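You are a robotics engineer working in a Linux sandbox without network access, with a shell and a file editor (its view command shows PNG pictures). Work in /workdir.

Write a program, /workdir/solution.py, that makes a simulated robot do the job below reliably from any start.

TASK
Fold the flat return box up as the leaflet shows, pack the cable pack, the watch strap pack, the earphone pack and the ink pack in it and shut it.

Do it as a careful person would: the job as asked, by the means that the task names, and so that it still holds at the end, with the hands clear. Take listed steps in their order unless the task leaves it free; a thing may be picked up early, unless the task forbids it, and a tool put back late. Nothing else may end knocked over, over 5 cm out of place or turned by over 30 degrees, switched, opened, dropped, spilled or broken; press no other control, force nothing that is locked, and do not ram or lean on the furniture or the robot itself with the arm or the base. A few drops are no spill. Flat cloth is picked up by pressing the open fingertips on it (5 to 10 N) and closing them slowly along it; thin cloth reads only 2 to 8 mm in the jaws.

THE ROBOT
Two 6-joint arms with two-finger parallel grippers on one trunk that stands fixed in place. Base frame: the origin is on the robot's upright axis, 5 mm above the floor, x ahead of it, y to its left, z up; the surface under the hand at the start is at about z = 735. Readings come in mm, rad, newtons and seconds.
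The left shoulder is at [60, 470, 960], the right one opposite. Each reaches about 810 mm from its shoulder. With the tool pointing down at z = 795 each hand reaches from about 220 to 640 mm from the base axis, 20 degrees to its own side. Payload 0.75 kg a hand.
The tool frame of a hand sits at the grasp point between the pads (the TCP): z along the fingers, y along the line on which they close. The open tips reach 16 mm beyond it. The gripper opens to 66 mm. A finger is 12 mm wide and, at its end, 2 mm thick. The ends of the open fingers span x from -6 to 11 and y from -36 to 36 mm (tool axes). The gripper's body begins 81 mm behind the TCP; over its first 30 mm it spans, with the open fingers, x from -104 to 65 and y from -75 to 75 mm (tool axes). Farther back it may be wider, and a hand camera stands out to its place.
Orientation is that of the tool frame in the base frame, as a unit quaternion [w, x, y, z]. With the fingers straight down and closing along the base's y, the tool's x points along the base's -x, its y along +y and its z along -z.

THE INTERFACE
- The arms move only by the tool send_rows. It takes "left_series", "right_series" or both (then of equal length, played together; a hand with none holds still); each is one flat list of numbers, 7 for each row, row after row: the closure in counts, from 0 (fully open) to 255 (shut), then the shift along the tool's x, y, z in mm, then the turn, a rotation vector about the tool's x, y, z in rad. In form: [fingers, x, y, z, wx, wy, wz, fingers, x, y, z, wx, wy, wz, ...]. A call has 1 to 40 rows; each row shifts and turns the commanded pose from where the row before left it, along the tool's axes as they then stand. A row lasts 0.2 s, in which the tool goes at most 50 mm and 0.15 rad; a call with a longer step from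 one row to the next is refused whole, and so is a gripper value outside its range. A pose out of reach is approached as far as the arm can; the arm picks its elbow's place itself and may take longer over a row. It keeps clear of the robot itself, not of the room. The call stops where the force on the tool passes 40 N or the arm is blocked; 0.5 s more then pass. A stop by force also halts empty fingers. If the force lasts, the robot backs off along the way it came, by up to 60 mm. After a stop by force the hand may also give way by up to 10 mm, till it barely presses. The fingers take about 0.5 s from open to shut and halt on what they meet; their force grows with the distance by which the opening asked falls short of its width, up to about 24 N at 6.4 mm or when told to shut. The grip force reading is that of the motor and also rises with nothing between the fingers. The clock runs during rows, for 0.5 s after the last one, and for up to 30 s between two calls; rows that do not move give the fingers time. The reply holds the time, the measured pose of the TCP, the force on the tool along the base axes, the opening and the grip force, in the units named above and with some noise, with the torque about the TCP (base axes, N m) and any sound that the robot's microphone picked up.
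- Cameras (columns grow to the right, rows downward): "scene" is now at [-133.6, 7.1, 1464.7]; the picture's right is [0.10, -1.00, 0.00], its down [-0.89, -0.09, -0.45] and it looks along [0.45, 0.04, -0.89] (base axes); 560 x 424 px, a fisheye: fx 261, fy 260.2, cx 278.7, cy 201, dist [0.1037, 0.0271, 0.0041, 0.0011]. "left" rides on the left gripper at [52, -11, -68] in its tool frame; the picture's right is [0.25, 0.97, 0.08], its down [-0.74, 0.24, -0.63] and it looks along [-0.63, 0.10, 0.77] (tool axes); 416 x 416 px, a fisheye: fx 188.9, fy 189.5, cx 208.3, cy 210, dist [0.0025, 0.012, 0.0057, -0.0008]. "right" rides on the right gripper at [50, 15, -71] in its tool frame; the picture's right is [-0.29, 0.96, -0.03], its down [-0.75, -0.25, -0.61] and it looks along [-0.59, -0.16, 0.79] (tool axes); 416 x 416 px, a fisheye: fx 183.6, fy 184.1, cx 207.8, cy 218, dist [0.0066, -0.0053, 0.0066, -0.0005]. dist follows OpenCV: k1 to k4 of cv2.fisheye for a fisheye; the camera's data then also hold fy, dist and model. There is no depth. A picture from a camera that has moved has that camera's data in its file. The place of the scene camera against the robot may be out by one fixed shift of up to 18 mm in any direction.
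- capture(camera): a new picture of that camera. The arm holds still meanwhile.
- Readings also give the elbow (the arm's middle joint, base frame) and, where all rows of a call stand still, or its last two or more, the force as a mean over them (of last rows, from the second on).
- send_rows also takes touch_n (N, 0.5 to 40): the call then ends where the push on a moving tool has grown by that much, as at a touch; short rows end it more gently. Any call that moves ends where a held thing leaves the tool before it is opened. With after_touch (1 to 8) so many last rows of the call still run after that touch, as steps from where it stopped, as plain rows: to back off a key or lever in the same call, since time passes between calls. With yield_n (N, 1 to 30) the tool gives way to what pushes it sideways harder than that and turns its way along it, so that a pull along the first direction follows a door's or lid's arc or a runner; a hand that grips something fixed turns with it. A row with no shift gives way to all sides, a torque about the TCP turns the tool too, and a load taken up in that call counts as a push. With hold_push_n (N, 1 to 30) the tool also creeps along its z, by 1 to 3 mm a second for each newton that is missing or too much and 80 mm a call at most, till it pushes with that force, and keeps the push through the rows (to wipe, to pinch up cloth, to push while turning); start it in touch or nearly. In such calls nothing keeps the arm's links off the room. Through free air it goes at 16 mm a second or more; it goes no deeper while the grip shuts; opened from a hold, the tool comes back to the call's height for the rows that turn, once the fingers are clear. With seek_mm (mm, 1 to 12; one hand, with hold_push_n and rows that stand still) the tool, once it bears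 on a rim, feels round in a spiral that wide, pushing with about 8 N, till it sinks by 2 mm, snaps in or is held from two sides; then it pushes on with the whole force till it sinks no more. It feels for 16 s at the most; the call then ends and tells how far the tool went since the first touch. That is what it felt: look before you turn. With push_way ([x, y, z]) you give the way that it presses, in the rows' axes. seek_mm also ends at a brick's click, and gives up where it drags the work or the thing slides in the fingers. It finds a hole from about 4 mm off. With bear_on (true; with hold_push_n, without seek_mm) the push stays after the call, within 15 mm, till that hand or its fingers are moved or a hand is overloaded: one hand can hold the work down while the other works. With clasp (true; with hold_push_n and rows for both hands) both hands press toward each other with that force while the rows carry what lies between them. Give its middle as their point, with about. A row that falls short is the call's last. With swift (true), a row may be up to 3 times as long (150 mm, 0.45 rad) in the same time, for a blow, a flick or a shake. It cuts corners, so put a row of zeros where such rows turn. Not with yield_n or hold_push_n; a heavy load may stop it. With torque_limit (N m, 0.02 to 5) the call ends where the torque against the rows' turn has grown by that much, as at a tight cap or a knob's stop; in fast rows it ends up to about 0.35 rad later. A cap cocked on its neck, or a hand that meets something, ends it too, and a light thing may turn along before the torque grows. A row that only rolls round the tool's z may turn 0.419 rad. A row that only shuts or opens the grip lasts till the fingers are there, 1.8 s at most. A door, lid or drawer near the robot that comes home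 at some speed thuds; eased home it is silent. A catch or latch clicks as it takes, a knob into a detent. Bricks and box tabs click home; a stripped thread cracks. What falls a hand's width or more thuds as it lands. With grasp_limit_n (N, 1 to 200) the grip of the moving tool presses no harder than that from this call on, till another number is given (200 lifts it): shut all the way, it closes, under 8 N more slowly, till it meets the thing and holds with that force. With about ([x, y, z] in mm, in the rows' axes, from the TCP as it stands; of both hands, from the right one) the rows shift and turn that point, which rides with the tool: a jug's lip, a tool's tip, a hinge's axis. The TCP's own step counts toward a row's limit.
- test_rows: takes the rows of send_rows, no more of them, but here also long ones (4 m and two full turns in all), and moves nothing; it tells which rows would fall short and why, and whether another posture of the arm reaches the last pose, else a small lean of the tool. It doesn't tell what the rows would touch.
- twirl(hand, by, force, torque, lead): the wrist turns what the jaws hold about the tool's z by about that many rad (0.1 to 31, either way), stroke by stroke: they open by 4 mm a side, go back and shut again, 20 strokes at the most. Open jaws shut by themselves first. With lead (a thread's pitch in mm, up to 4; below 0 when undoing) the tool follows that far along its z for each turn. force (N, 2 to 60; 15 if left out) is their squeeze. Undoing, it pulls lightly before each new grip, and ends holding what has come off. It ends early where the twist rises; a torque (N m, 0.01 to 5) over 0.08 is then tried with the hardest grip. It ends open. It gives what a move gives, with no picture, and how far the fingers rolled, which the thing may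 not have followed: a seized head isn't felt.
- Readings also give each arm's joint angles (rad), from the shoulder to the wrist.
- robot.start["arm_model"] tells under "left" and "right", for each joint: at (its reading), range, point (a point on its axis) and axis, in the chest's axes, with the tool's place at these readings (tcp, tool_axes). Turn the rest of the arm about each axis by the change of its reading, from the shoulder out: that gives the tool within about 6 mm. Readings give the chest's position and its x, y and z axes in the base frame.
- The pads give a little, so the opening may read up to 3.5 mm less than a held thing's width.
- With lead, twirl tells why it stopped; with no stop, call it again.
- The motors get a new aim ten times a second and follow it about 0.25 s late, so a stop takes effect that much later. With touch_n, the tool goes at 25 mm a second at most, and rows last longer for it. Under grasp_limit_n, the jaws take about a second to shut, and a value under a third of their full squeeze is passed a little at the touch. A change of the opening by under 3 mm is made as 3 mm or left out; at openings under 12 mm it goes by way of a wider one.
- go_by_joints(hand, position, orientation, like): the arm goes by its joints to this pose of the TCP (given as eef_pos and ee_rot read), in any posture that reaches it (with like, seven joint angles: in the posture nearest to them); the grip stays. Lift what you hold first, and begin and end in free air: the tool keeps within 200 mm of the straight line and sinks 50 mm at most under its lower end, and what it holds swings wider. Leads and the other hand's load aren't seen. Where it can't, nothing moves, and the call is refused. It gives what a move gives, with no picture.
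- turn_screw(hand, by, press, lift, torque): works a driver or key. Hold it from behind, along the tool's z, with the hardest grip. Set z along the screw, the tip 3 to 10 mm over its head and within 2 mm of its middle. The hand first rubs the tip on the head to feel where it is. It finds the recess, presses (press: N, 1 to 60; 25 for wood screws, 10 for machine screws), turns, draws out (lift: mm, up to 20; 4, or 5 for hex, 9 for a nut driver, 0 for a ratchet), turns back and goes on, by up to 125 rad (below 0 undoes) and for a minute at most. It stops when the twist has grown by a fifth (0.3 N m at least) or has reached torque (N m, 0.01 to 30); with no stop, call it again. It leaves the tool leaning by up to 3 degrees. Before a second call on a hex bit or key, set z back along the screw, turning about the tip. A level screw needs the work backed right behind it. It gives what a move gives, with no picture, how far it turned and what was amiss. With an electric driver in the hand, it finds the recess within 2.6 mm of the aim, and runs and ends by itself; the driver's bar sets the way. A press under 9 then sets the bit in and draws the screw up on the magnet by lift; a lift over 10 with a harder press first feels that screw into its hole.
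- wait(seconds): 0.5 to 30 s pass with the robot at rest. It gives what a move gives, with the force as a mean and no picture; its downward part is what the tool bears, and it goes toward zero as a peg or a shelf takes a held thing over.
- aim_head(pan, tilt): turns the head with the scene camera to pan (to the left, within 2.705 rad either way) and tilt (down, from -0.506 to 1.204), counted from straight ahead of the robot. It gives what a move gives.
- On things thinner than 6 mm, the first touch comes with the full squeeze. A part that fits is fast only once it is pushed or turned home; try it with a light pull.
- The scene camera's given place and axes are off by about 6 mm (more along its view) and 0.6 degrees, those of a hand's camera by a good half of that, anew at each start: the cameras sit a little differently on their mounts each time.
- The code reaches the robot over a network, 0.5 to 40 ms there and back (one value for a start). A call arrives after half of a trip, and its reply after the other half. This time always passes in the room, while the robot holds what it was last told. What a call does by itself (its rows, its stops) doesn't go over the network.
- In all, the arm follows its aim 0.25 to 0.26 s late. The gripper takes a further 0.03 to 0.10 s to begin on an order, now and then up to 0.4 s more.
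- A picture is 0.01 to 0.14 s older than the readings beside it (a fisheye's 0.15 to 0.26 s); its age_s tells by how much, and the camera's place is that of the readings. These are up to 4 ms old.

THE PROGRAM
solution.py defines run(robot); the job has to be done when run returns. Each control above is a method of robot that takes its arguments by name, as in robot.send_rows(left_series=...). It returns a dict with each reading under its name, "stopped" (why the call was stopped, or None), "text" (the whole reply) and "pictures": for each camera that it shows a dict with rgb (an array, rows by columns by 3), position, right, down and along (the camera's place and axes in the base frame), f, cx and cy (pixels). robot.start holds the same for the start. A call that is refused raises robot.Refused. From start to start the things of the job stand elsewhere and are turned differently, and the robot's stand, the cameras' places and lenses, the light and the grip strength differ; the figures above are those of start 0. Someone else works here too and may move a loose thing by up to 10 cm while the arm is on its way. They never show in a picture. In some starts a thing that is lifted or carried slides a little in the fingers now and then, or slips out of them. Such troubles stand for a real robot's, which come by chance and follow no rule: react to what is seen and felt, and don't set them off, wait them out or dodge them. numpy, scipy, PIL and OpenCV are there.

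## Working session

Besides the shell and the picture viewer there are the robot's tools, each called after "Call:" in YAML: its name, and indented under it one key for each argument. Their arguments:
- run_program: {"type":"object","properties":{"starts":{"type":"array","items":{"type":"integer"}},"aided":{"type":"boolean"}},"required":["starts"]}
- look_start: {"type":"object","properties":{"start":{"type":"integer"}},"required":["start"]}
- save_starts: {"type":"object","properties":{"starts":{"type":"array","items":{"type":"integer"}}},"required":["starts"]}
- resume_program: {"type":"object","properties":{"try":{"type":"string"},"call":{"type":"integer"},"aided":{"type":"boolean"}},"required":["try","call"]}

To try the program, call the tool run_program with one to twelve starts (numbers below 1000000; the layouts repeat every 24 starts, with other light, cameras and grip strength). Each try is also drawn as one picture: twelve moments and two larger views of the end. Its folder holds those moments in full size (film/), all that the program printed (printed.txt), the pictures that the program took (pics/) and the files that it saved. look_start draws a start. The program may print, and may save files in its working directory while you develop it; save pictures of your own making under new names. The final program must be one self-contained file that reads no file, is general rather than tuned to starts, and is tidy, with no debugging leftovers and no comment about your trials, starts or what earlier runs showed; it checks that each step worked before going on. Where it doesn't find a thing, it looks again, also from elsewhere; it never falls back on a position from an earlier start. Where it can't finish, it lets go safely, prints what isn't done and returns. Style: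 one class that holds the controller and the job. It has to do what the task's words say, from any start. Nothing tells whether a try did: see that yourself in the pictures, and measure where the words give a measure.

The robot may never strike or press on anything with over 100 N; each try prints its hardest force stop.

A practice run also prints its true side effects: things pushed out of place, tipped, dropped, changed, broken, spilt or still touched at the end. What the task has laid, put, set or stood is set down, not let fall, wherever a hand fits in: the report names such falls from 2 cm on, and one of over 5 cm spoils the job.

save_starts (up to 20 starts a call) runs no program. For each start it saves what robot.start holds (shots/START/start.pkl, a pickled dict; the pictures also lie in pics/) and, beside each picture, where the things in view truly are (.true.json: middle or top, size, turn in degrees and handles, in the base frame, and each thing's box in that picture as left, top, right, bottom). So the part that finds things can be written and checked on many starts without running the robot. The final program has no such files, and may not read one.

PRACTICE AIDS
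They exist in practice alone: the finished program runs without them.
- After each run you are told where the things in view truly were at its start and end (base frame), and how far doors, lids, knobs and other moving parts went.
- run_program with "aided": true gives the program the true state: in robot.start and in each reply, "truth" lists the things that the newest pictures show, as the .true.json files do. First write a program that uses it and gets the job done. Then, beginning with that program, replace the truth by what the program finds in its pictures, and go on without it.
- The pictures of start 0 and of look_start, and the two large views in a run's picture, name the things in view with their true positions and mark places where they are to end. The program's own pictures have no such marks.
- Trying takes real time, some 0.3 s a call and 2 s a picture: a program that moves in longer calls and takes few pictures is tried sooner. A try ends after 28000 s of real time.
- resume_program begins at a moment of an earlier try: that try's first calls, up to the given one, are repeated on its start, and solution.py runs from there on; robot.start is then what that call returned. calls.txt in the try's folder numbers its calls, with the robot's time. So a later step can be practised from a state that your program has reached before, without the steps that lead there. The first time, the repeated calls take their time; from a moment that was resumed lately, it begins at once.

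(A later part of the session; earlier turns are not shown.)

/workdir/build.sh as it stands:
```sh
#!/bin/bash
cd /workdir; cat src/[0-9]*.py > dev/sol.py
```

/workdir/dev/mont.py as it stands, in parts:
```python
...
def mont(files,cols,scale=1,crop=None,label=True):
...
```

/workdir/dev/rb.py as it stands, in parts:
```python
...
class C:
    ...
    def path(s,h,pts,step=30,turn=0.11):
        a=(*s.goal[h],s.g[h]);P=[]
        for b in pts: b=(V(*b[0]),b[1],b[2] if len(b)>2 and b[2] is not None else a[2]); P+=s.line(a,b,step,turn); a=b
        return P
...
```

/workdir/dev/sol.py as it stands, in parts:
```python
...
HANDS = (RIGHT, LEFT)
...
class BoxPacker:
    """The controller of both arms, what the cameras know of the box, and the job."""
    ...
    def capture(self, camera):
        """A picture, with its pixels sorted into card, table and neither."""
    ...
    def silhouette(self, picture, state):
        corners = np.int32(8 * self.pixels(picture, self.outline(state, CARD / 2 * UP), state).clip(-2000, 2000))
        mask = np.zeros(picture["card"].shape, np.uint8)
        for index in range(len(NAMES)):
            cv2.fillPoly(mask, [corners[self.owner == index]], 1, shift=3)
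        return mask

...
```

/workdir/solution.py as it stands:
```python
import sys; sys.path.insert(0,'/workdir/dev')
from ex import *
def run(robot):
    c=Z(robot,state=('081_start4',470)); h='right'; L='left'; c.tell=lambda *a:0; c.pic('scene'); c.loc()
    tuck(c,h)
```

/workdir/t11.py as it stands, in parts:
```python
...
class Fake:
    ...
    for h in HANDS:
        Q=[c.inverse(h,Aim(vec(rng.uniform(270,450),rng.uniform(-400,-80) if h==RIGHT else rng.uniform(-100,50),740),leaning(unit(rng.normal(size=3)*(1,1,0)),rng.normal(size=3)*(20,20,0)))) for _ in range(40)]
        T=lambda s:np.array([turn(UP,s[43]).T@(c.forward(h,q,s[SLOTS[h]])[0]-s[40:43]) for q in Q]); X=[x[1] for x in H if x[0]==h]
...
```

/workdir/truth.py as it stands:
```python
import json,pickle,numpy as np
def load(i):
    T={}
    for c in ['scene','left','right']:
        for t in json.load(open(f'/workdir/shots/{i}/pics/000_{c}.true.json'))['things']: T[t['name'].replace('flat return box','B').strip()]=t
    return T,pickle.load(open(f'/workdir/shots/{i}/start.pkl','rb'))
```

```bash
cd /workdir && sed -n 211,298p dev/ex.py
```

```text
            return t,(e@u(t) if s<90+t else e@u(s-90)/sind(s-t))
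        PA=lambda t,n,g,ask,dz=0: (*c.at(A+UP*dz,R(-t),g,-f)[:2],G(ask),-UP*n)
        S=lambda s,n=N,q=sq:PA(geo(s)[0],n,geo(s)[1],geo(s)[1]-q)
        t,g=geo(s0); g0=min(66,g+6); c.say('crimp',np.array([(s,*geo(s)) for s in np.linspace(s0,s1,7)]).round().tolist())
        p,RR=c.goal[h]; c.go(h,[(p+UP*3,RR,None),PA(t,0,g0,g0,4)[:3]],6); c.settle(h,1.5,1)
        c.play({h:[PA(t,0,g0,g0),PA(t,5,g0,g0),PA(t,12,g0,g0),PA(t,N,g0,g0)]}); c.rep('press',h,-f,name)
        ss=np.linspace(s0,s1,int((s1-s0)/6)+1)
        for part in np.array_split(ss,3): c.play({h:[S(s) for s in part]}); c.rep('%d'%part[-1],h,-f,name)
        if press: t,g=geo(s1); c.play({h:[PA(t-press,N,g,g)]*2}); c.rep('flat',h,f,name)
        if s1>136: c.call('wait',seconds=12)
        if pic: c.pic(h)
        rest=.62*s1-5 if s1>100 else .55*s1-5; ss=np.linspace(s1,rest,int((s1-rest)/8)+1); t,g=geo(rest); g0=min(66,g+5)
        c.play({h:[S(s,N*.8,1) for s in ss[1:]]+[PA(t,8,g0,g0),PA(t,0,g0,g0)]}); c.rep('back',h,-f,name)
    def fold(c,h,name,hinge,out,L,to=165,press=0):
        a=(h,name,hinge,out,L)
        for k in range(3):
            f=c.pinch(*a); c.pic(h); c.pic('scene'); c.loc()
            if c.now(name)>15: break
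        assert c.now(name)>15
        c.crimp(*a,f,20,86); c.loc(); c.crimp(*a,f,43,135); c.loc()
        if to>135: c.crimp(*a,f,76,to,L+4,press=press); c.loc()
        c.lift(h); c.pic(h); c.mark()
FW='front wall,wall top,inner wall,left side,right side,left front ear,right front ear'
def chainpt(phi,th,r,n=0):
    """point on the inner wall, r from its hinge, n toward its inner face"""
    u=lambda a:V(0,-cosd(a),sind(a)); return V(0,-69,1.5)+45.2*u(phi)+6.5*u((phi+th)/2)+r*u(th)+n*u(th+90)
def chain3(phi,top,th,r,n=0):
    u=lambda a:V(0,-cosd(a),sind(a)); return V(0,-69,1.5)+45.2*u(phi)+6.5*u(phi+top)+r*u(th)+n*u(th+90)
def front1(c,h='right'):
    a=(h,FW,(0,-117.5),(0,-1),46.5)
    for k in range(3):
        f=c.pinch(*a,to=40); c.pic(h); c.loc()
        if c.now('inner wall')+c.now('wall top')>10: break
    out=V(0,-1,0); R=lambda t:c.ori(f*out,out[:2]*t); B=lambda y,z,t,g=22:c.at((0,y,z),R(t),g,f)
    p,RR=c.goal[h]; c.go(h,[(p+UP*8,RR,G(60)),B(-174,26,0,40),B(-170,15,40),B(-162,5,45)]); c.settle(h,1,2)
    c.go(h,[B(-162,3,45),B(-146,3,45)],4); c.rep('under',h,f,FW)
    c.go(h,[B(-144,15,52),B(-142,25,62),B(-108,25,62)],5); c.rep('deep',h,f,FW); c.mark()
    c.go(h,[B(-108,27,62,6),B(-108,27,62,0)],wait=1); c.rep('shut',h,f,FW)
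    u=lambda a:out*cosd(a)+UP*sind(a); P=lambda a:c.at(V(0,-69,1.5)+38*u(a),R(90-a))
    c.push(h,[P(a) for a in (40,50)],-UP*3,6); c.rep(50,h,0,FW); A=c.tip(h,-f); c.mark()
    T=lambda t,g:c.at(A,R(40-t),g,-f)
    for A_ in((10,20,30,40),(50,60,70)): c.push(h,[T(t,3+7*sind(t)) for t in A_],c.B@u(-40)*3,6); c.rep(A_[-1],h,-f,FW)
    c.call('wait',seconds=3); c.mark()
    c.go(h,[T(40,10),T(35,20)]); p,RR=c.goal[h]; c.go(h,[(p-RR[:,2]*70,RR,None)],15); c.rep('out',h,-f,FW); c.mark()
def front2(c,h='right',ph=87,r0=28):
    out=V(0,-1,0); f=np.sign((c.B.T@c.goal[h][1][:,1])@out); R=lambda t:c.ori(f*out,out[:2]*t)
    def S(phi,top,th,w=None,r=r0,n=None):
        p=chain3(phi,top,th,r,n or (-2.5 if th<170 else -1.5)); return c.at(p,R(np.clip(115-th,0,45)),p[1]+70.5+w if w is not None else np.clip((th-90)*.6,0,46),-f)
    c.go(h,[S(37,14,67,r=80,n=-8),S(22,18,52,r=62,n=-8)],15); c.settle(h,1,2); c.go(h,[S(22,18,52,n=-8)]); c.rep('at',h,-f,FW)
    for P in([(25,18,58),(40,16,76),(50,20,90),(60,22,104),(70,25,120),(78,28,135),(ph-4,32,150)],[(ph-2,40,165),(ph,47,180,12)],[(ph,55,195,10),(ph,62,210,7)],[(ph,68,222,4),(88,75,235,1)],[(89,80,247,-1)],[(90,85,258,-3)],[(90,90,270,-4)]):
        c.go(h,[S(*p) for p in P],4); c.rep(P[-1],h,-f,FW); c.mark()
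        if c.last['stopped']: return
    c.go(h,[(*c.goal[h],255)],wait=1); c.rep('shut',h,-f,FW); c.pic(h); c.mark()
    c.go(h,[(*c.goal[h],G(30))],wait=1); c.rep('open',h,-f,FW); c.mark()
def latch(c,h='right',x0=-25,z0=22,Fo=9):
    out=V(0,-1,0); f=np.sign((c.B.T@c.goal[h][1][:,1])@out); R0=c.B.T@c.ori(f*out); t0=c.tip(h,-f); y0=t0[1]+.5
    def P(psi,tilt,lean,g,x,z,Fo=Fo,Fd=0):
        R=Rx(-lean)@Rz(psi)@Rx(-tilt)@R0; p=V(x,y0+6*abs(R[1,0]),z)
        return (*c.at(p,c.B@R,g,-f),c.B@out*Fo-UP*Fd)
    c.play({h:[P(0,25*k,0,9+57*k,t0[0],t0[2]+(z0+4-t0[2])*k,4) for k in np.linspace(0,1,10)]}); c.rep('open',h,-f,FW)
    c.play({h:[P(77*k,25+5*k,10*k,66,t0[0],z0+4,4) for k in np.linspace(0,1,14)]}); c.rep('turn',h,-f,FW); c.say(c.tip(h,f)); c.pic(h)
    Q=lambda z,Fd,Fo=Fo:P(77,30,10,66,t0[0],z,Fo,Fd)
    c.play({h:[Q(z0+4,0),Q(z0+3,0)]}); c.rep('push',h,-f,FW); c.mark()
    for z,F in((z0,0),(z0-2,8),(z0-3,16),(z0-3,24),(z0-3,30)):
        c.play({h:[Q(z,F)]*2}); c.rep(F,h,f,FW)
    c.pic(h); c.play({h:[Q(z0-3,15,3),Q(z0-3,0,0),Q(z0+3,0,0)]}); c.rep('off',h,f,FW)
    p,R=c.goal[h]; c.go(h,[(p-c.B@out*20,R,None),(p-c.B@out*20+UP*60,R,None)]); c.rep('away',h,f,FW); c.pic(h); c.mark()
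def bring(c,h,sites,dz=2):
    p,R=c.pose(h); pl=c.B.T@(p-c.o); Rl=c.B.T@R
    P=[(V(x,y,c.o[2]+dz)+Rz(a)@pl,Rz(a)@Rl,None) for x,y,a in sites]; c.go(h,P+[(P[-1][0]-UP*dz,P[-1][1],None)],15); c.pic(h); c.loc()
BK='back wall,lid,lid flap,left lid wing,right lid wing,left back ear,right back ear,wall top'
EX=V(1,0,0)
def lidframe(beta): return V(0,cosd(beta),sind(beta)),V(0,-sind(beta),cosd(beta))
def backwall(c,h='right',to=82):
    f=c.side(h,(0,-65.7,14),V(0,1,0)); R0=c.B.T@c.ori((0,f)); Hh=V(0,69,1.5)
    P=lambda a,g=0:(*c.at(Hh+Rx(-a)@(V(0,-65.7,14)-Hh),c.B@Rx(-a)@R0)[:2],G(g))
    c.fly(h,P(0,36)); c.go(h,[P(0)],wait=1); c.rep('grip',h,0,BK)
    for A in((10,20,30),(40,50,60),(70,to)): c.push(h,[P(a) for a in A],-UP*2,12); c.rep(A[-1],h,0,BK); c.say(c.q(h))
    c.call('wait',seconds=8); c.pic('scene'); c.rep('top',h,0,BK)
    c.go(h,[P(a) for a in np.linspace(to,0,9)],14); c.go(h,[P(0,30)],wait=1); c.lift(h); c.pic('scene'); c.loc(); c.rep('done',h,0,BK)
def wing(c,h,sx,beta,to=118,gam=12):
    u,n=lidframe(beta); Hh=V(sx*82.2,69,1.5)+u*(208-69); d=lambda e:sx*EX*cosd(e)+n*sind(e)
    def P(e,g,f,back=0):
        z=u*cosd(gam)+d(e)*sind(gam); return (*c.at(Hh+25*d(e)+z*back,c.B@tool(-z,f*d(e+90)))[:2],G(g))
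    f=min((1,-1),key=lambda f:abs(c.solve(h,*P(to/2,0,f)[:2])[0][5]))
    c.fly(h,P(0,46,f,45),180); c.go(h,[P(0,46,f)],15); c.settle(h,1.5,1); c.go(h,[P(0,0,f)],wait=1); c.rep('grip',h,0,BK)
    for A in(np.linspace(0,60,4),np.linspace(60,to,4)): c.go(h,[P(e,0,f) for e in A]); c.rep(A[-1],h,0,BK)
    c.call('wait',seconds=4); c.go(h,[P(e,0,f) for e in np.linspace(to,66,4)]); c.go(h,[P(66,24,f)],wait=1); c.go(h,[P(66,24,f,85)],20); c.rep('up',h,0,BK); c.pic(h); c.loc(); c.mark()
```

```bash
cd /workdir && ls runs | tr '\n' ' '; ls runs/055_start4 runs/060_start4 | head -60
```

```text
003_start0 004_start4 004_start9 005_start4 006_start4 007_start4 008_start4 009_start4 010_start4 011_start4 012_start4 013_start4 014_start4 015_start4 016_start4 017_start4 018_start4 019_start4 020_start4 021_start4 022_start4 023_start4 024_start4 025_start4 026_start4 027_start4 028_start4 029_start4 030_start4 031_start4 032_start4 033_start4 034_start4 035_start4 036_start4 037_start4 038_start4 039_start4 040_start4 041_start4 042_start4 043_start4 044_start4 045_start4 046_start4 047_start4 048_start4 049_start4 050_start4 051_start4 052_start4 053_start4 054_start4 055_start4 056_start4 057_start4 058_start4 059_start4 060_start4 061_start4 062_start4 063_start4 064_start4 065_start4 066_start4 067_start4 068_start4 069_start4 070_start4 071_start4 072_start4 073_start4 074_start4 075_start4 076_start4 077_start4 078_start4 079_start4 080_start4 081_start4 082_start4 runs/055_start4:
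calls.txt
film
film.png
out.txt
p0069_scene.png
p0095_scene.png
p0113_right.png
p0125_right.png
p0126_scene.png
p0137_right.png
p0150_right.png
p0163_right.png
pics
printed.txt
solution.py
state_126.pkl
state_142.pkl
state_144.pkl
state_147.pkl
state_149.pkl
state_155.pkl
state_156.pkl
state_157.pkl
state_158.pkl
state_159.pkl
state_160.pkl
state_161.pkl
state_163.pkl
state_164.pkl
state_95.pkl

runs/060_start4:
calls.txt
film
film.png
out.txt
p0213_left.png
p0217_right.png
p0222_right.png
p0227_scene.png
p0245_right.png
p0257_right.png
pics
printed.txt
solution.py
state_217.pkl
state_227.pkl
state_257.pkl
```

```bash
cd /workdir && for r in 051 055 056 057 059 060 074 075 081; do echo "=== $r"; tail -n +3 runs/${r}_start4/solution.py; done
```

```text
=== 051
def run(robot):
    c=Z(robot,state=('050_start4',187)); h='right'; c.pic(h); c.loc()
    out=V(0,-1,0); f=np.sign((c.B.T@c.goal[h][1][:,1])@out); R=lambda t:c.ori(f*out,out[:2]*t)
    S=lambda z,g,y=-65.7:(*c.at((0,y,z),R(0))[:2],G(g))
    for z,g in((21,12),(12,12),(12,0),(7,0),(9,13),(9,20)):
        c.go(h,[S(z,g)],3,wait=1); c.rep((z,g),h,0,FW); c.mark()
    c.pic(h)
=== 055
def run(robot):
    c=Z(robot,state=('043_start4',68)); h='right'; c.pic('scene'); c.loc()
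    for nm,sx in(('left side',-1),('right side',1)):
        a=(h,nm,(86.5*sx,20),(sx,0),45); f=c.side(h,V(86.5*sx,20,0),V(sx,0,0))
        c.fly(h,c.at((43*sx,20,8),c.ori((f*sx,0)),66,-f))
        c.crimp(*a,f,70,154,46,N=24); c.loc(); c.lift(h)
    c.carry(h,V(87,0,25),(1,0),0,[(365,-310,10)]); c.pic('scene'); c.loc(); c.mark()
    c.hold('left',(-20,135),42,14)
    for nm,sx in(('left side',-1),('right side',1)):
        c.ear(h,sx,-1,86,152); c.pic(h)
    c.pic('scene'); c.loc(); c.mark()
    front1(c); c.pic(h); c.loc(); front2(c)
=== 056
def run(robot):
    c=Z(robot,state=('055_start4',149)); h='right'; c.pic('scene'); c.loc()
    front2(c)
=== 057
def run(robot):
    c=Z(robot,state=('056_start4',159)); h='right'; c.pic(h); c.loc()
    out=V(0,-1,0); f=np.sign((c.B.T@c.goal[h][1][:,1])@out); R=lambda t:c.ori(f*out,out[:2]*t)
    S=lambda z,g,y=-65.7:(*c.at((0,y,z),R(0))[:2],G(g))
    for z,g,y in((28,11,-63),(29,0,-65.7),(24,0,-65.7),(19,0,-65.7),(22,14,-65.7),(22,30,-65.7)):
        c.go(h,[S(z,g,y)],3,wait=1); c.rep((z,g),h,0,FW); c.mark()
    c.pic(h)
=== 059
def run(robot):
    c=Z(robot,state=('051_start4',191)); h='right'; c.pic(h); c.loc(); c.rep('start',h,0,FW); c.say(c.B.T@c.goal[h][1],c.q(h),c.last['left_contact_force'])
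    c.lift('left'); c.park('left')
    bring(c,h,[(350,-260,-45),(340,-190,-95)]); c.rep('site',h,0,FW); c.say(c.q(h)); c.mark()
    L='left'; l=V(-45,0); xy=(-70,-64); R=min((c.ori(l,l),c.ori(-l,l)),key=lambda R:abs(c.solve(L,*c.at((*xy,50),R)[:2])[0][5]))
    c.fly(L,c.at((-110,-64,75),R)); c.go(L,[c.at((*xy,58),R)]); c.settle(L,1,2); c.rep('above',L,0,FW); c.pic(L); c.mark()
    for F in (0,10,20,28,34):
        c.push(L,[c.at((*xy,48),R)],-UP*F,4,wait=1); c.rep(F,L,0,FW)
    c.pic(L); c.mark()
    c.go(h,[(*c.goal[h],G(12))],wait=1); c.rep('loose',h,0,FW)
    c.go(h,[(*c.goal[h],G(30))],wait=1); c.rep('open',h,0,FW)
    c.lift(L,40); c.rep('off',h,0,FW); c.pic(L); c.mark()
=== 060
BK='back wall,lid,lid flap,left lid wing,right lid wing,left back ear,right back ear'
def run(robot):
    c=Z(robot,state=('059_start4',201)); h='right'; L='left'; R=c.goal[L][1]; xy=(-70,-64)
    c.push(h,[(c.goal[h][0]-UP*3,c.goal[h][1],None)],-UP*4)
    c.push(L,[c.at((*xy,45),R)],-UP*12,4); c.push(L,[c.at((*xy,43),R)],-UP*24,4,wait=1); c.rep(24,L,0,FW)
    c.call('send_rows',right_series=[255,0,0,0,0,0,0]*5,grasp_limit_n=12); c.rep('12N',L,0,FW); c.say(c.last['right_finger_gap'],c.last['text'][-60:])
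    c.call('send_rows',right_series=[255,0,0,0,0,0,0]*5,grasp_limit_n=7); c.rep('7N',L,0,FW); c.say(c.last['right_finger_gap'],c.last['text'][-60:])
    c.call('send_rows',right_series=[255,0,0,0,0,0,0]*5,grasp_limit_n=3); c.rep('3N',L,0,FW); c.say(c.last['right_finger_gap'],c.last['text'][-60:]); c.say(list(c.last))
    c.move(h,*c.goal[h],G(24),wait=1,grasp_limit_n=200); c.rep('open',L,0,FW)
    c.push(L,[c.at((*xy,42),R)],-UP*32,4,wait=1); c.call('wait',seconds=6); c.rep(32,L,0,FW)
    c.go(h,[(*c.goal[h],255)],wait=1); c.rep('regrip',h,0,FW)
    c.lift(L,40); c.rep('off',L,0,FW); c.pic(L); c.park(L)
    c.go(h,[(*c.goal[h],G(30))],wait=1); c.lift(h); c.pic(h); c.loc(); c.mark()
    R=c.goal[h][1]@Rz(180); c.fly(h,c.at((0,-65.7,25),R,35)); c.go(h,[(*c.goal[h],255)],wait=1); c.rep('grip',h,0,FW)
    bring(c,h,[(335,-160,-140),(335,-130,-180)]); c.push(h,[(*c.goal[h],None)],-UP*3); c.go(h,[(*c.goal[h],G(30))],wait=1); c.lift(h); c.park(h); c.pic('scene'); c.loc(); c.rep('site',h,0,FW); c.mark()
    c.hold(L,(0,-65.7),50,12,z=48)
    for sx in(1,-1): c.ear(h,sx,1,88,135,r=36); c.pic(h); c.rep('ear',h,0,BK)
    c.mark()
=== 074
def run(robot):
    c=Z(robot,state=('073_start4',375)); h='right'; L='left'; c.tell=lambda *a:0; c.pic('scene'); c.loc()
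    shut(c,h)
=== 075
def run(robot):
    c=Z(robot,state=('065_start4',349)); h='right'; L='left'; c.tell=lambda *a:0; c.lead[L]*=0; c.anchor(L); c.F[L]*=0
    p,R=c.read(L); d=R.T@V(0,0,30); c.call('send_rows',left_series=[255,*d,0,0,0]*4); c.anchor(L); c.pic('scene'); c.loc()
    l=V(-20,-52); R=min((c.ori(l,l),c.ori(-l,l)),key=lambda R:R[0,0]); c.say(c.solve(L,*c.at((0,-73,38),R)[:2]))
    p=c.at((0,-85,38),R)[0]; jump(c,L,p+UP*60,R); c.go(L,[c.at((0,-85,38),R),c.at((0,-72,38),R)]); c.say(c.q(L)); c.mark()
    shut(c,h); tuck(c,h)
=== 081
def run(robot):
    c=Z(robot,state=('075_start4',353)); h='right'; L='left'; c.tell=lambda *a:0
    R=c.goal[L][1]; c.go(L,[c.at((0,-85,38),R),c.at((0,-85,100),R)],20); jump(c,L,V(330,160,880),DOWN)
    packs(c); c.mark()
    p=c.at((0,-85,38),R)[0]; jump(c,L,p+UP*60,R); c.go(L,[c.at((0,-85,38),R),c.at((0,-72,38),R)]); c.say(c.q(L)); c.mark()
    shut(c,h)
```

```bash
cd /workdir && sed -i 's/rng.normal(size=3)\*(20,20,0))))/rng.normal(size=3)*(20,20,0)),0))/' t11.py && ./build.sh && python3 t11.py
```

```text
[315.0, -120.0, 736.0] -89.0
r135/15 r124/7 r122/7 r99/0 r132/10 r145/1 r177/0 r187/0 r194/2 r109/1 r141/5 r118/3 r86/3 r148/1 r167/0 r136/5 r89/1 r103/7 r147/3 r152/1 r154/2 r133/8 r157/4 r208/0 r137/0 r127/0 r139/0 r159/0 r133/1 r163/3 r113/13 r162/6 r154/6 r125/0 r125/0 r118/0 r128/0 r201/0 r156/0 r120/6 r177/0 r157/6 r82/19 r162/5 r166/2 s180/0 l175/0 l167/0 l189/0 l153/0 l159/0 l155/0 l0/0 l142/0 l201/0 l178/0 l163/4 l130/0 l178/0 l181/0 l143/8 l163/0 l0/0 l95/0 l226/0 l170/0 s180/0 0.07
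[  3.24   5.28  -7.03   8.41 -19.31  54.36  -2.37  -1.22  -0.64   4.88  -0.48   2.62  -2.29  -0.45  -2.54   0.18   0.75]
[ -9.24   7.57  -4.35  12.69  15.17 -33.4    0.2   -0.35   0.85  -1.68  -2.86   0.23   1.1    2.75   4.71   4.8    0.02]
[   9.64    5.05   -1.96   -0.      0.      0.    316.41 -118.98  734.39  -88.87    0.21    0.05    0.02    0.04   -0.04   -0.2     0.08   -0.02   -0.31   -0.28   -0.22   -0.06    0.04    0.03]
right [array([5.7, 3.3, 1.5]), array([1.2, 1.7, 0.2]), array([0.6, 0.6, 0.2]), array([0.2, 0.3, 0.1]), array([0.1, 0.2, 0.1]), array([0.1, 0.1, 0.1])]
left [array([0.8, 0.9, 2.9]), array([0.3, 0.4, 1.3]), array([0.3, 0.1, 1.3]), array([0.1, 0.1, 0.5]), array([0. , 0.1, 0.1]), array([0.1, 0. , 0.1])]
[369.0, -105.0, 738.0] -104.0
r105/4 r139/0 r160/2 r146/0 r162/6 r148/0 r172/0 r221/0 r199/1 r114/0 r124/0 r189/0 r148/0 r102/0 r123/0 r193/1 r164/0 r124/0 r204/0 r164/3 r172/0 r124/0 r208/0 r197/1 r147/0 r174/0 r198/0 r147/2 r135/7 r212/0 r186/2 r145/0 r203/1 r170/0 r199/1 r111/2 r139/0 r147/0 r148/0 r157/0 r163/2 r174/0 r205/0 r180/1 r108/0 s0/129 l197/0 l0/3 l111/0 l154/0 l0/0 l0/0 l134/0 l0/0 l159/0 l164/0 l0/11 l185/0 l0/1 l0/0 l0/0 l4/0 l0/4 l0/0 l157/0 l156/0 s0/108 0.07
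[  18.71   15.05    0.09 -104.52  -14.36   34.48   -5.56    1.71   -0.33   -7.     -9.17   -3.1    -1.51   -2.39   -3.41   -0.1     0.29]
[-14.92   3.36   4.09  75.51  -3.92 -25.85   5.82  -1.76   0.51   1.73  -5.78  -0.18   1.77   0.69  -1.32  -3.56  -0.16]
[   0.      0.      0.      0.      0.      0.    369.65 -113.11  734.   -104.56   -0.     -0.13   -0.15   -0.04   -0.17   -0.21    0.06   -0.02   -0.07   -0.33   -0.39   -0.22    0.05    0.16]
right [array([2.5, 3.7, 5.1]), array([0.5, 2. , 0.5]), array([0.2, 0.2, 0.2]), array([0.2, 0.4, 0.1]), array([0.2, 0.4, 0.1]), array([0.1, 0.1, 0.1])]
left [array([1.8, 1.3, 0.7]), array([1.1, 1.3, 0.8]), array([0.7, 0.9, 0.9]), array([0.2, 0.4, 0.9]), array([0.1, 0.1, 0.2]), array([0.1, 0.1, 0.1])]
```

```bash
cd /workdir && cat > t12.py <<'E'
import sys,pickle; sys.path.insert(0,'dev')
from sol import *; from mont import mont
st,H=pickle.load(open('v/004_start9.pkl','rb'))
def show(p):
    im=p['rgb'][:,:,::-1].copy(); m=np.zeros_like(im); m[...,2]=p['card']*255; m[...,1]=p['table']*160; return np.vstack([im,m])
cv2.imwrite('v/a.png',mont([show(H[k][2]) for k in(45,46,47,50,56)],5,.8))
E
python3 t12.py
```

```text
(no output)
```

View /workdir/v/a.png

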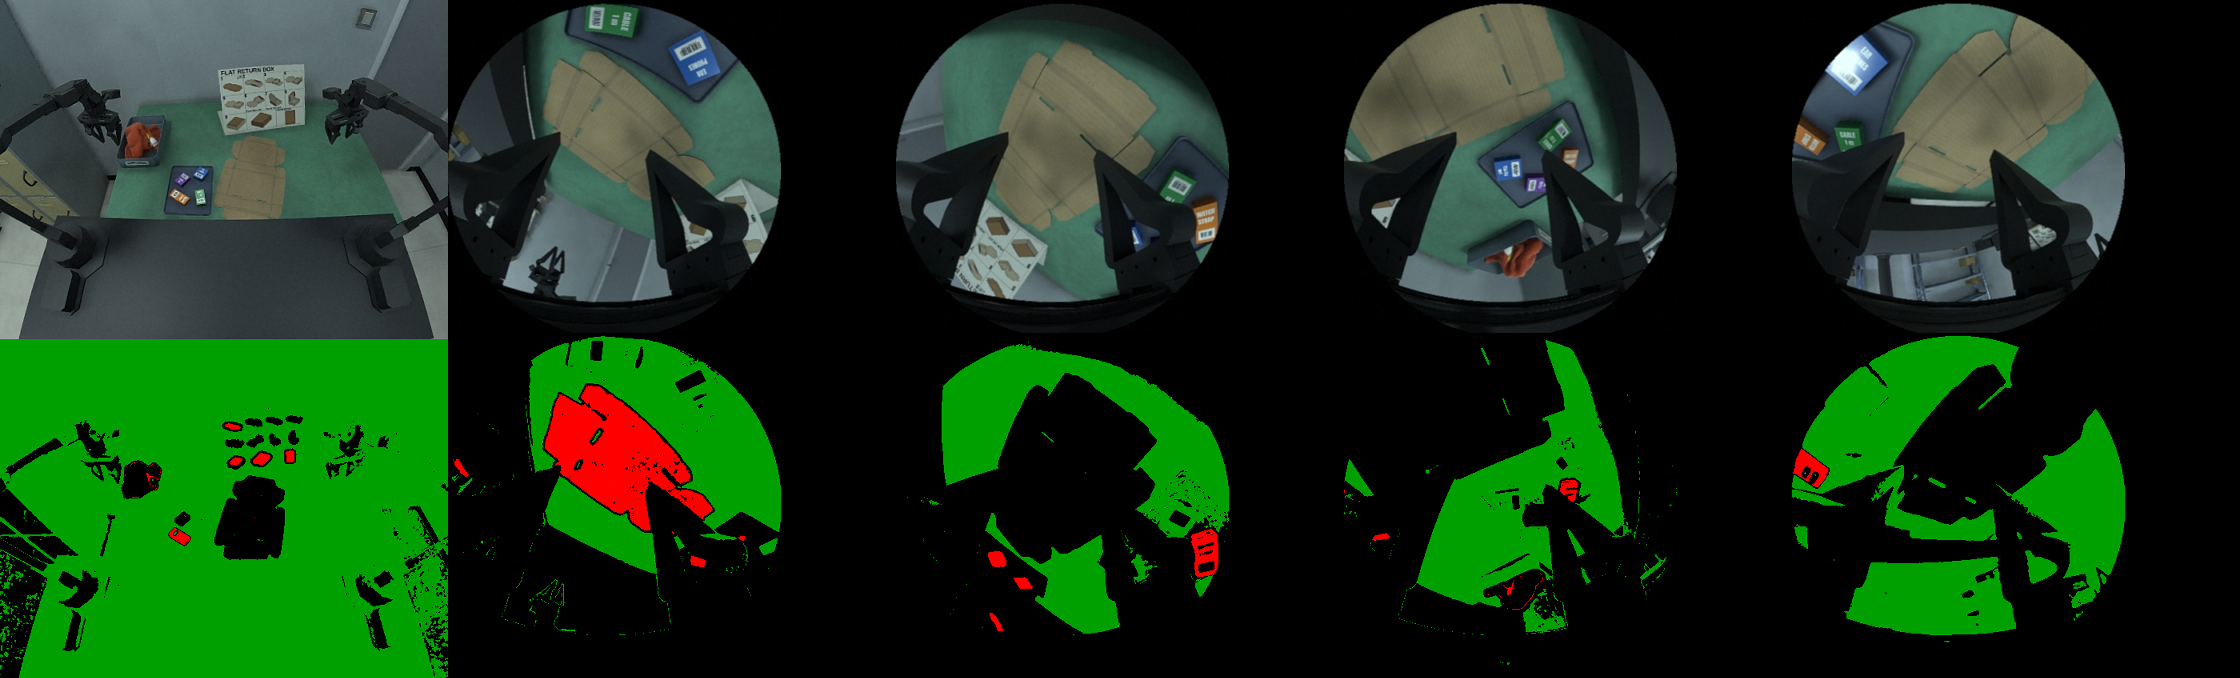

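```bash
cd /workdir && ls shots | wc -l && cat > t12.py <<'E'
import sys,pickle; sys.path.insert(0,'dev')
from sol import *; from mont import mont; from t11 import Fake; from truth import load
import os
def col(c,p,st):
    r,g,b=cv2.split(cv2.GaussianBlur(p['rgb'].astype(np.float32),(0,0),.7)+3); w,y=np.log(r/g),np.log(g/b)
    m=c.silhouette(p,st); k=np.ones((9,9),np.uint8); i=(cv2.erode(m,k)>0)&(g>50); o=(cv2.dilate(m,k,iterations=4)>cv2.dilate(m,k,iterations=2))&(g>50)
    if i.sum()<300: return None
    return [np.median(x[s]) for s in(i,o) for x in(w,y,g/100)]
for i in sorted(map(int,os.listdir('shots'))):
    T,S=load(i); r=Fake(); r.start=S; c=BoxPacker(r); b=T['B']; c.state[40:44]=*b['centre'],b['yaw']; out=[]
    for cam in('scene','right'):
        r.pic=S['pictures'][cam]; p=c.capture(cam); v=col(c,p,c.state); out.append(' '.join('%5.2f'%x for x in v) if v else '')
    print(i,' | '.join(out))
st,H=pickle.load(open('v/004_start9.pkl','rb'))
L=pickle.load(open(f'runs/004_start9/log.pkl','rb')); r.start=L[0][1]; c=BoxPacker(r)
for h in HANDS: A=np.array([col(c,p,st) for k,_,p in H if k==h]); print(h,A.min(0).round(2),A.max(0).round(2))
E
python3 t12.py
```

```text
24
0  0.11  0.17  0.81 -0.39  0.13  0.84 |  0.21  0.16  0.88 -0.26  0.11  0.90
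1  0.12  0.12  1.11 -0.39  0.07  0.97 |  0.17  0.11  1.24 -0.34  0.06  1.09
2  0.16  0.18  1.04 -0.27 -0.03  1.13 |  0.11  0.27  1.46 -0.27  0.04  1.58
3  0.13  0.24  0.91 -0.28  0.04  0.87 | -0.02  0.22  0.97 -0.44  0.04  0.92
4  0.07  0.13  0.91 -0.38 -0.09  0.83 |  0.13  0.26  1.19 -0.29  0.03  1.07
5  0.16  0.27  0.73 -0.36  0.01  0.86 |  0.14  0.24  0.75 -0.32  0.06  0.87
6  0.08  0.20  0.99 -0.27  0.16  0.87 |  0.09  0.14  1.14 -0.24  0.02  1.02
7  0.15  0.24  1.04 -0.40  0.16  1.05 |  0.20  0.31  1.12 -0.34  0.23  1.18
8  0.08  0.19  1.08 -0.36  0.09  0.95 |  0.09  0.16  1.06 -0.37  0.04  1.03
9  0.03  0.28  1.00 -0.43  0.16  0.86 |  0.08  0.16  1.02 -0.40  0.06  0.97
10  0.08  0.15  1.08 -0.32 -0.13  1.05 |  0.14  0.20  1.12 -0.20 -0.05  1.12
11  0.14  0.24  0.84 -0.26  0.13  0.77 |  0.14  0.24  1.10 -0.23  0.16  1.05
12  0.20  0.36  1.19 -0.23  0.00  1.08 |  0.19  0.25  1.40 -0.23 -0.03  1.27
13  0.21  0.27  0.88 -0.23  0.13  0.95 |  0.16  0.39  1.02 -0.27  0.20  1.13
14  0.07  0.35  0.85 -0.38  0.27  0.95 |  0.15  0.28  0.80 -0.33  0.18  0.93
15  0.03  0.26  0.86 -0.46  0.14  0.83 |  0.15  0.18  0.97 -0.25  0.10  0.96
16  0.21  0.19  0.73 -0.25 -0.06  0.90 |  0.20  0.22  1.09 -0.26 -0.01  1.26
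17  0.15  0.23  1.11 -0.31 -0.08  0.93 |  0.13  0.38  1.36 -0.39  0.08  1.19
18  0.18  0.22  0.87 -0.29  0.03  1.02 |  0.14  0.36  1.22 -0.35  0.07  1.52
19  0.16  0.25  0.87 -0.30  0.13  1.04 |  0.15  0.24  0.99 -0.25  0.18  1.14
20  0.08  0.27  1.03 -0.25  0.15  0.97 |  0.16  0.22  1.17 -0.19  0.08  1.07
21  0.13  0.30  0.98 -0.32  0.22  1.09 |  0.19  0.28  1.12 -0.27  0.16  1.31
22  0.18  0.22  0.93 -0.42  0.16  0.90 |  0.11  0.19  1.25 -0.37  0.09  1.19
23  0.09  0.24  1.05 -0.32 -0.01  1.08 |  0.14  0.23  1.12 -0.29 -0.06  1.20
right [ 0.08  0.16  0.87 -0.44 -0.05  0.89] [ 0.09  0.17  1.16 -0.06  0.07  1.22]
left [ 0.    0.24  1.04 -0.49  0.13  0.87] [ 0.01  0.25  1.36 -0.44  0.16  1.26]
```

```bash
cd /workdir && cat t10.py | head -30; python3 - <<'E'
from truth import load
for i in range(24):
    T,S=load(i); t=T.get('goods tray'); b=T['B']
    print(i,[int(x) for x in b['centre'][:2]],int(b['yaw']),'tray',t and ([int(x) for x in t['centre']],int(t['yaw']),[int(x) for x in t['size']]), [(k[:3],int(v['centre'][0]),int(v['centre'][1])) for k,v in T.items() if not k.startswith('B') and 'pack' not in k and 'tray' not in k])
E
```

```text
import sys; sys.path.insert(0,'dev')
from truth import *; from geo import *; from mont import mont
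I=[]
for i in range(24):
    T,S=load(i); p=S['pictures']['scene']; z=T['B']['centre'][2]
    xs=np.arange(800,80,-3.);ys=np.arange(520,-700,-3.); X=np.stack(np.meshgrid(xs,ys,[z],indexing='ij'),-1)[:,:,0]
    uv=projc(p,(X-p['position'])@camR(p)).astype(np.float32); im=cv2.remap(p['rgb'][:,:,::-1].copy(),uv[...,0],uv[...,1],1); im=cv2.convertScaleAbs(im,alpha=1.4)
    px=lambda x,y:(int((520-y)/3),int((800-x)/3))
    for x in(200,300,400,500,600):
        for y in range(-500,500,100): cv2.circle(im,px(x,y),2 if y==0 else 1,(0,255,255),-1)
    cv2.putText(im,str(i),(5,230),0,.7,(255,255,255),2); I.append(im)
cv2.imwrite('v/a.png',mont(I,4))
0 [328, -184] -73 tray ([362, 147, 741], -86, [186, 240, 12]) []
1 [343, -191] -106 tray ([422, 88, 748], 82, [176, 242, 12]) []
2 [451, -268] -133 tray ([404, 31, 750], 125, [175, 256, 11]) []
3 [336, -150] 178 tray ([391, 103, 749], 88, [174, 229, 12]) []
4 [315, -120] -89 tray None []
5 [483, -253] 172 tray ([455, 83, 739], -77, [192, 227, 13]) []
6 [459, -269] -112 tray ([408, 93, 752], -82, [183, 233, 12]) []
7 [479, -287] 165 tray ([484, 44, 750], 95, [173, 239, 12]) []
8 [325, -179] -75 tray ([383, 143, 738], 118, [167, 227, 12]) [('red', 593, 399)]
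9 [369, -105] -104 tray None []
10 [336, -281] -57 tray ([339, 31, 739], -66, [184, 223, 12]) []
11 [479, -306] 177 tray None []
12 [344, -212] 178 tray ([335, 132, 743], -81, [169, 253, 12]) []
13 [371, -246] -159 tray ([369, 62, 743], -86, [191, 225, 12]) []
14 [364, -229] -98 tray ([390, 128, 742], -104, [187, 238, 13]) []
15 [514, -287] 164 tray None []
16 [325, -155] -66 tray ([378, 179, 746], -94, [193, 231, 12]) []
17 [422, -370] -152 tray None []
18 [415, -359] -138 tray ([357, 3, 744], 77, [188, 253, 12]) []
19 [441, -174] -164 tray ([403, 197, 752], 167, [175, 257, 12]) []
20 [358, -400] -163 tray None []
21 [418, -274] 161 tray ([417, 41, 747], -89, [194, 237, 12]) []
22 [407, -302] -66 tray ([368, -8, 739], -90, [180, 243, 12]) []
23 [487, -244] -121 tray ([419, 83, 751], -91, [177, 257, 11]) []
```

```bash
cd /workdir && python3 t10.py
```

```text
(no output)
```

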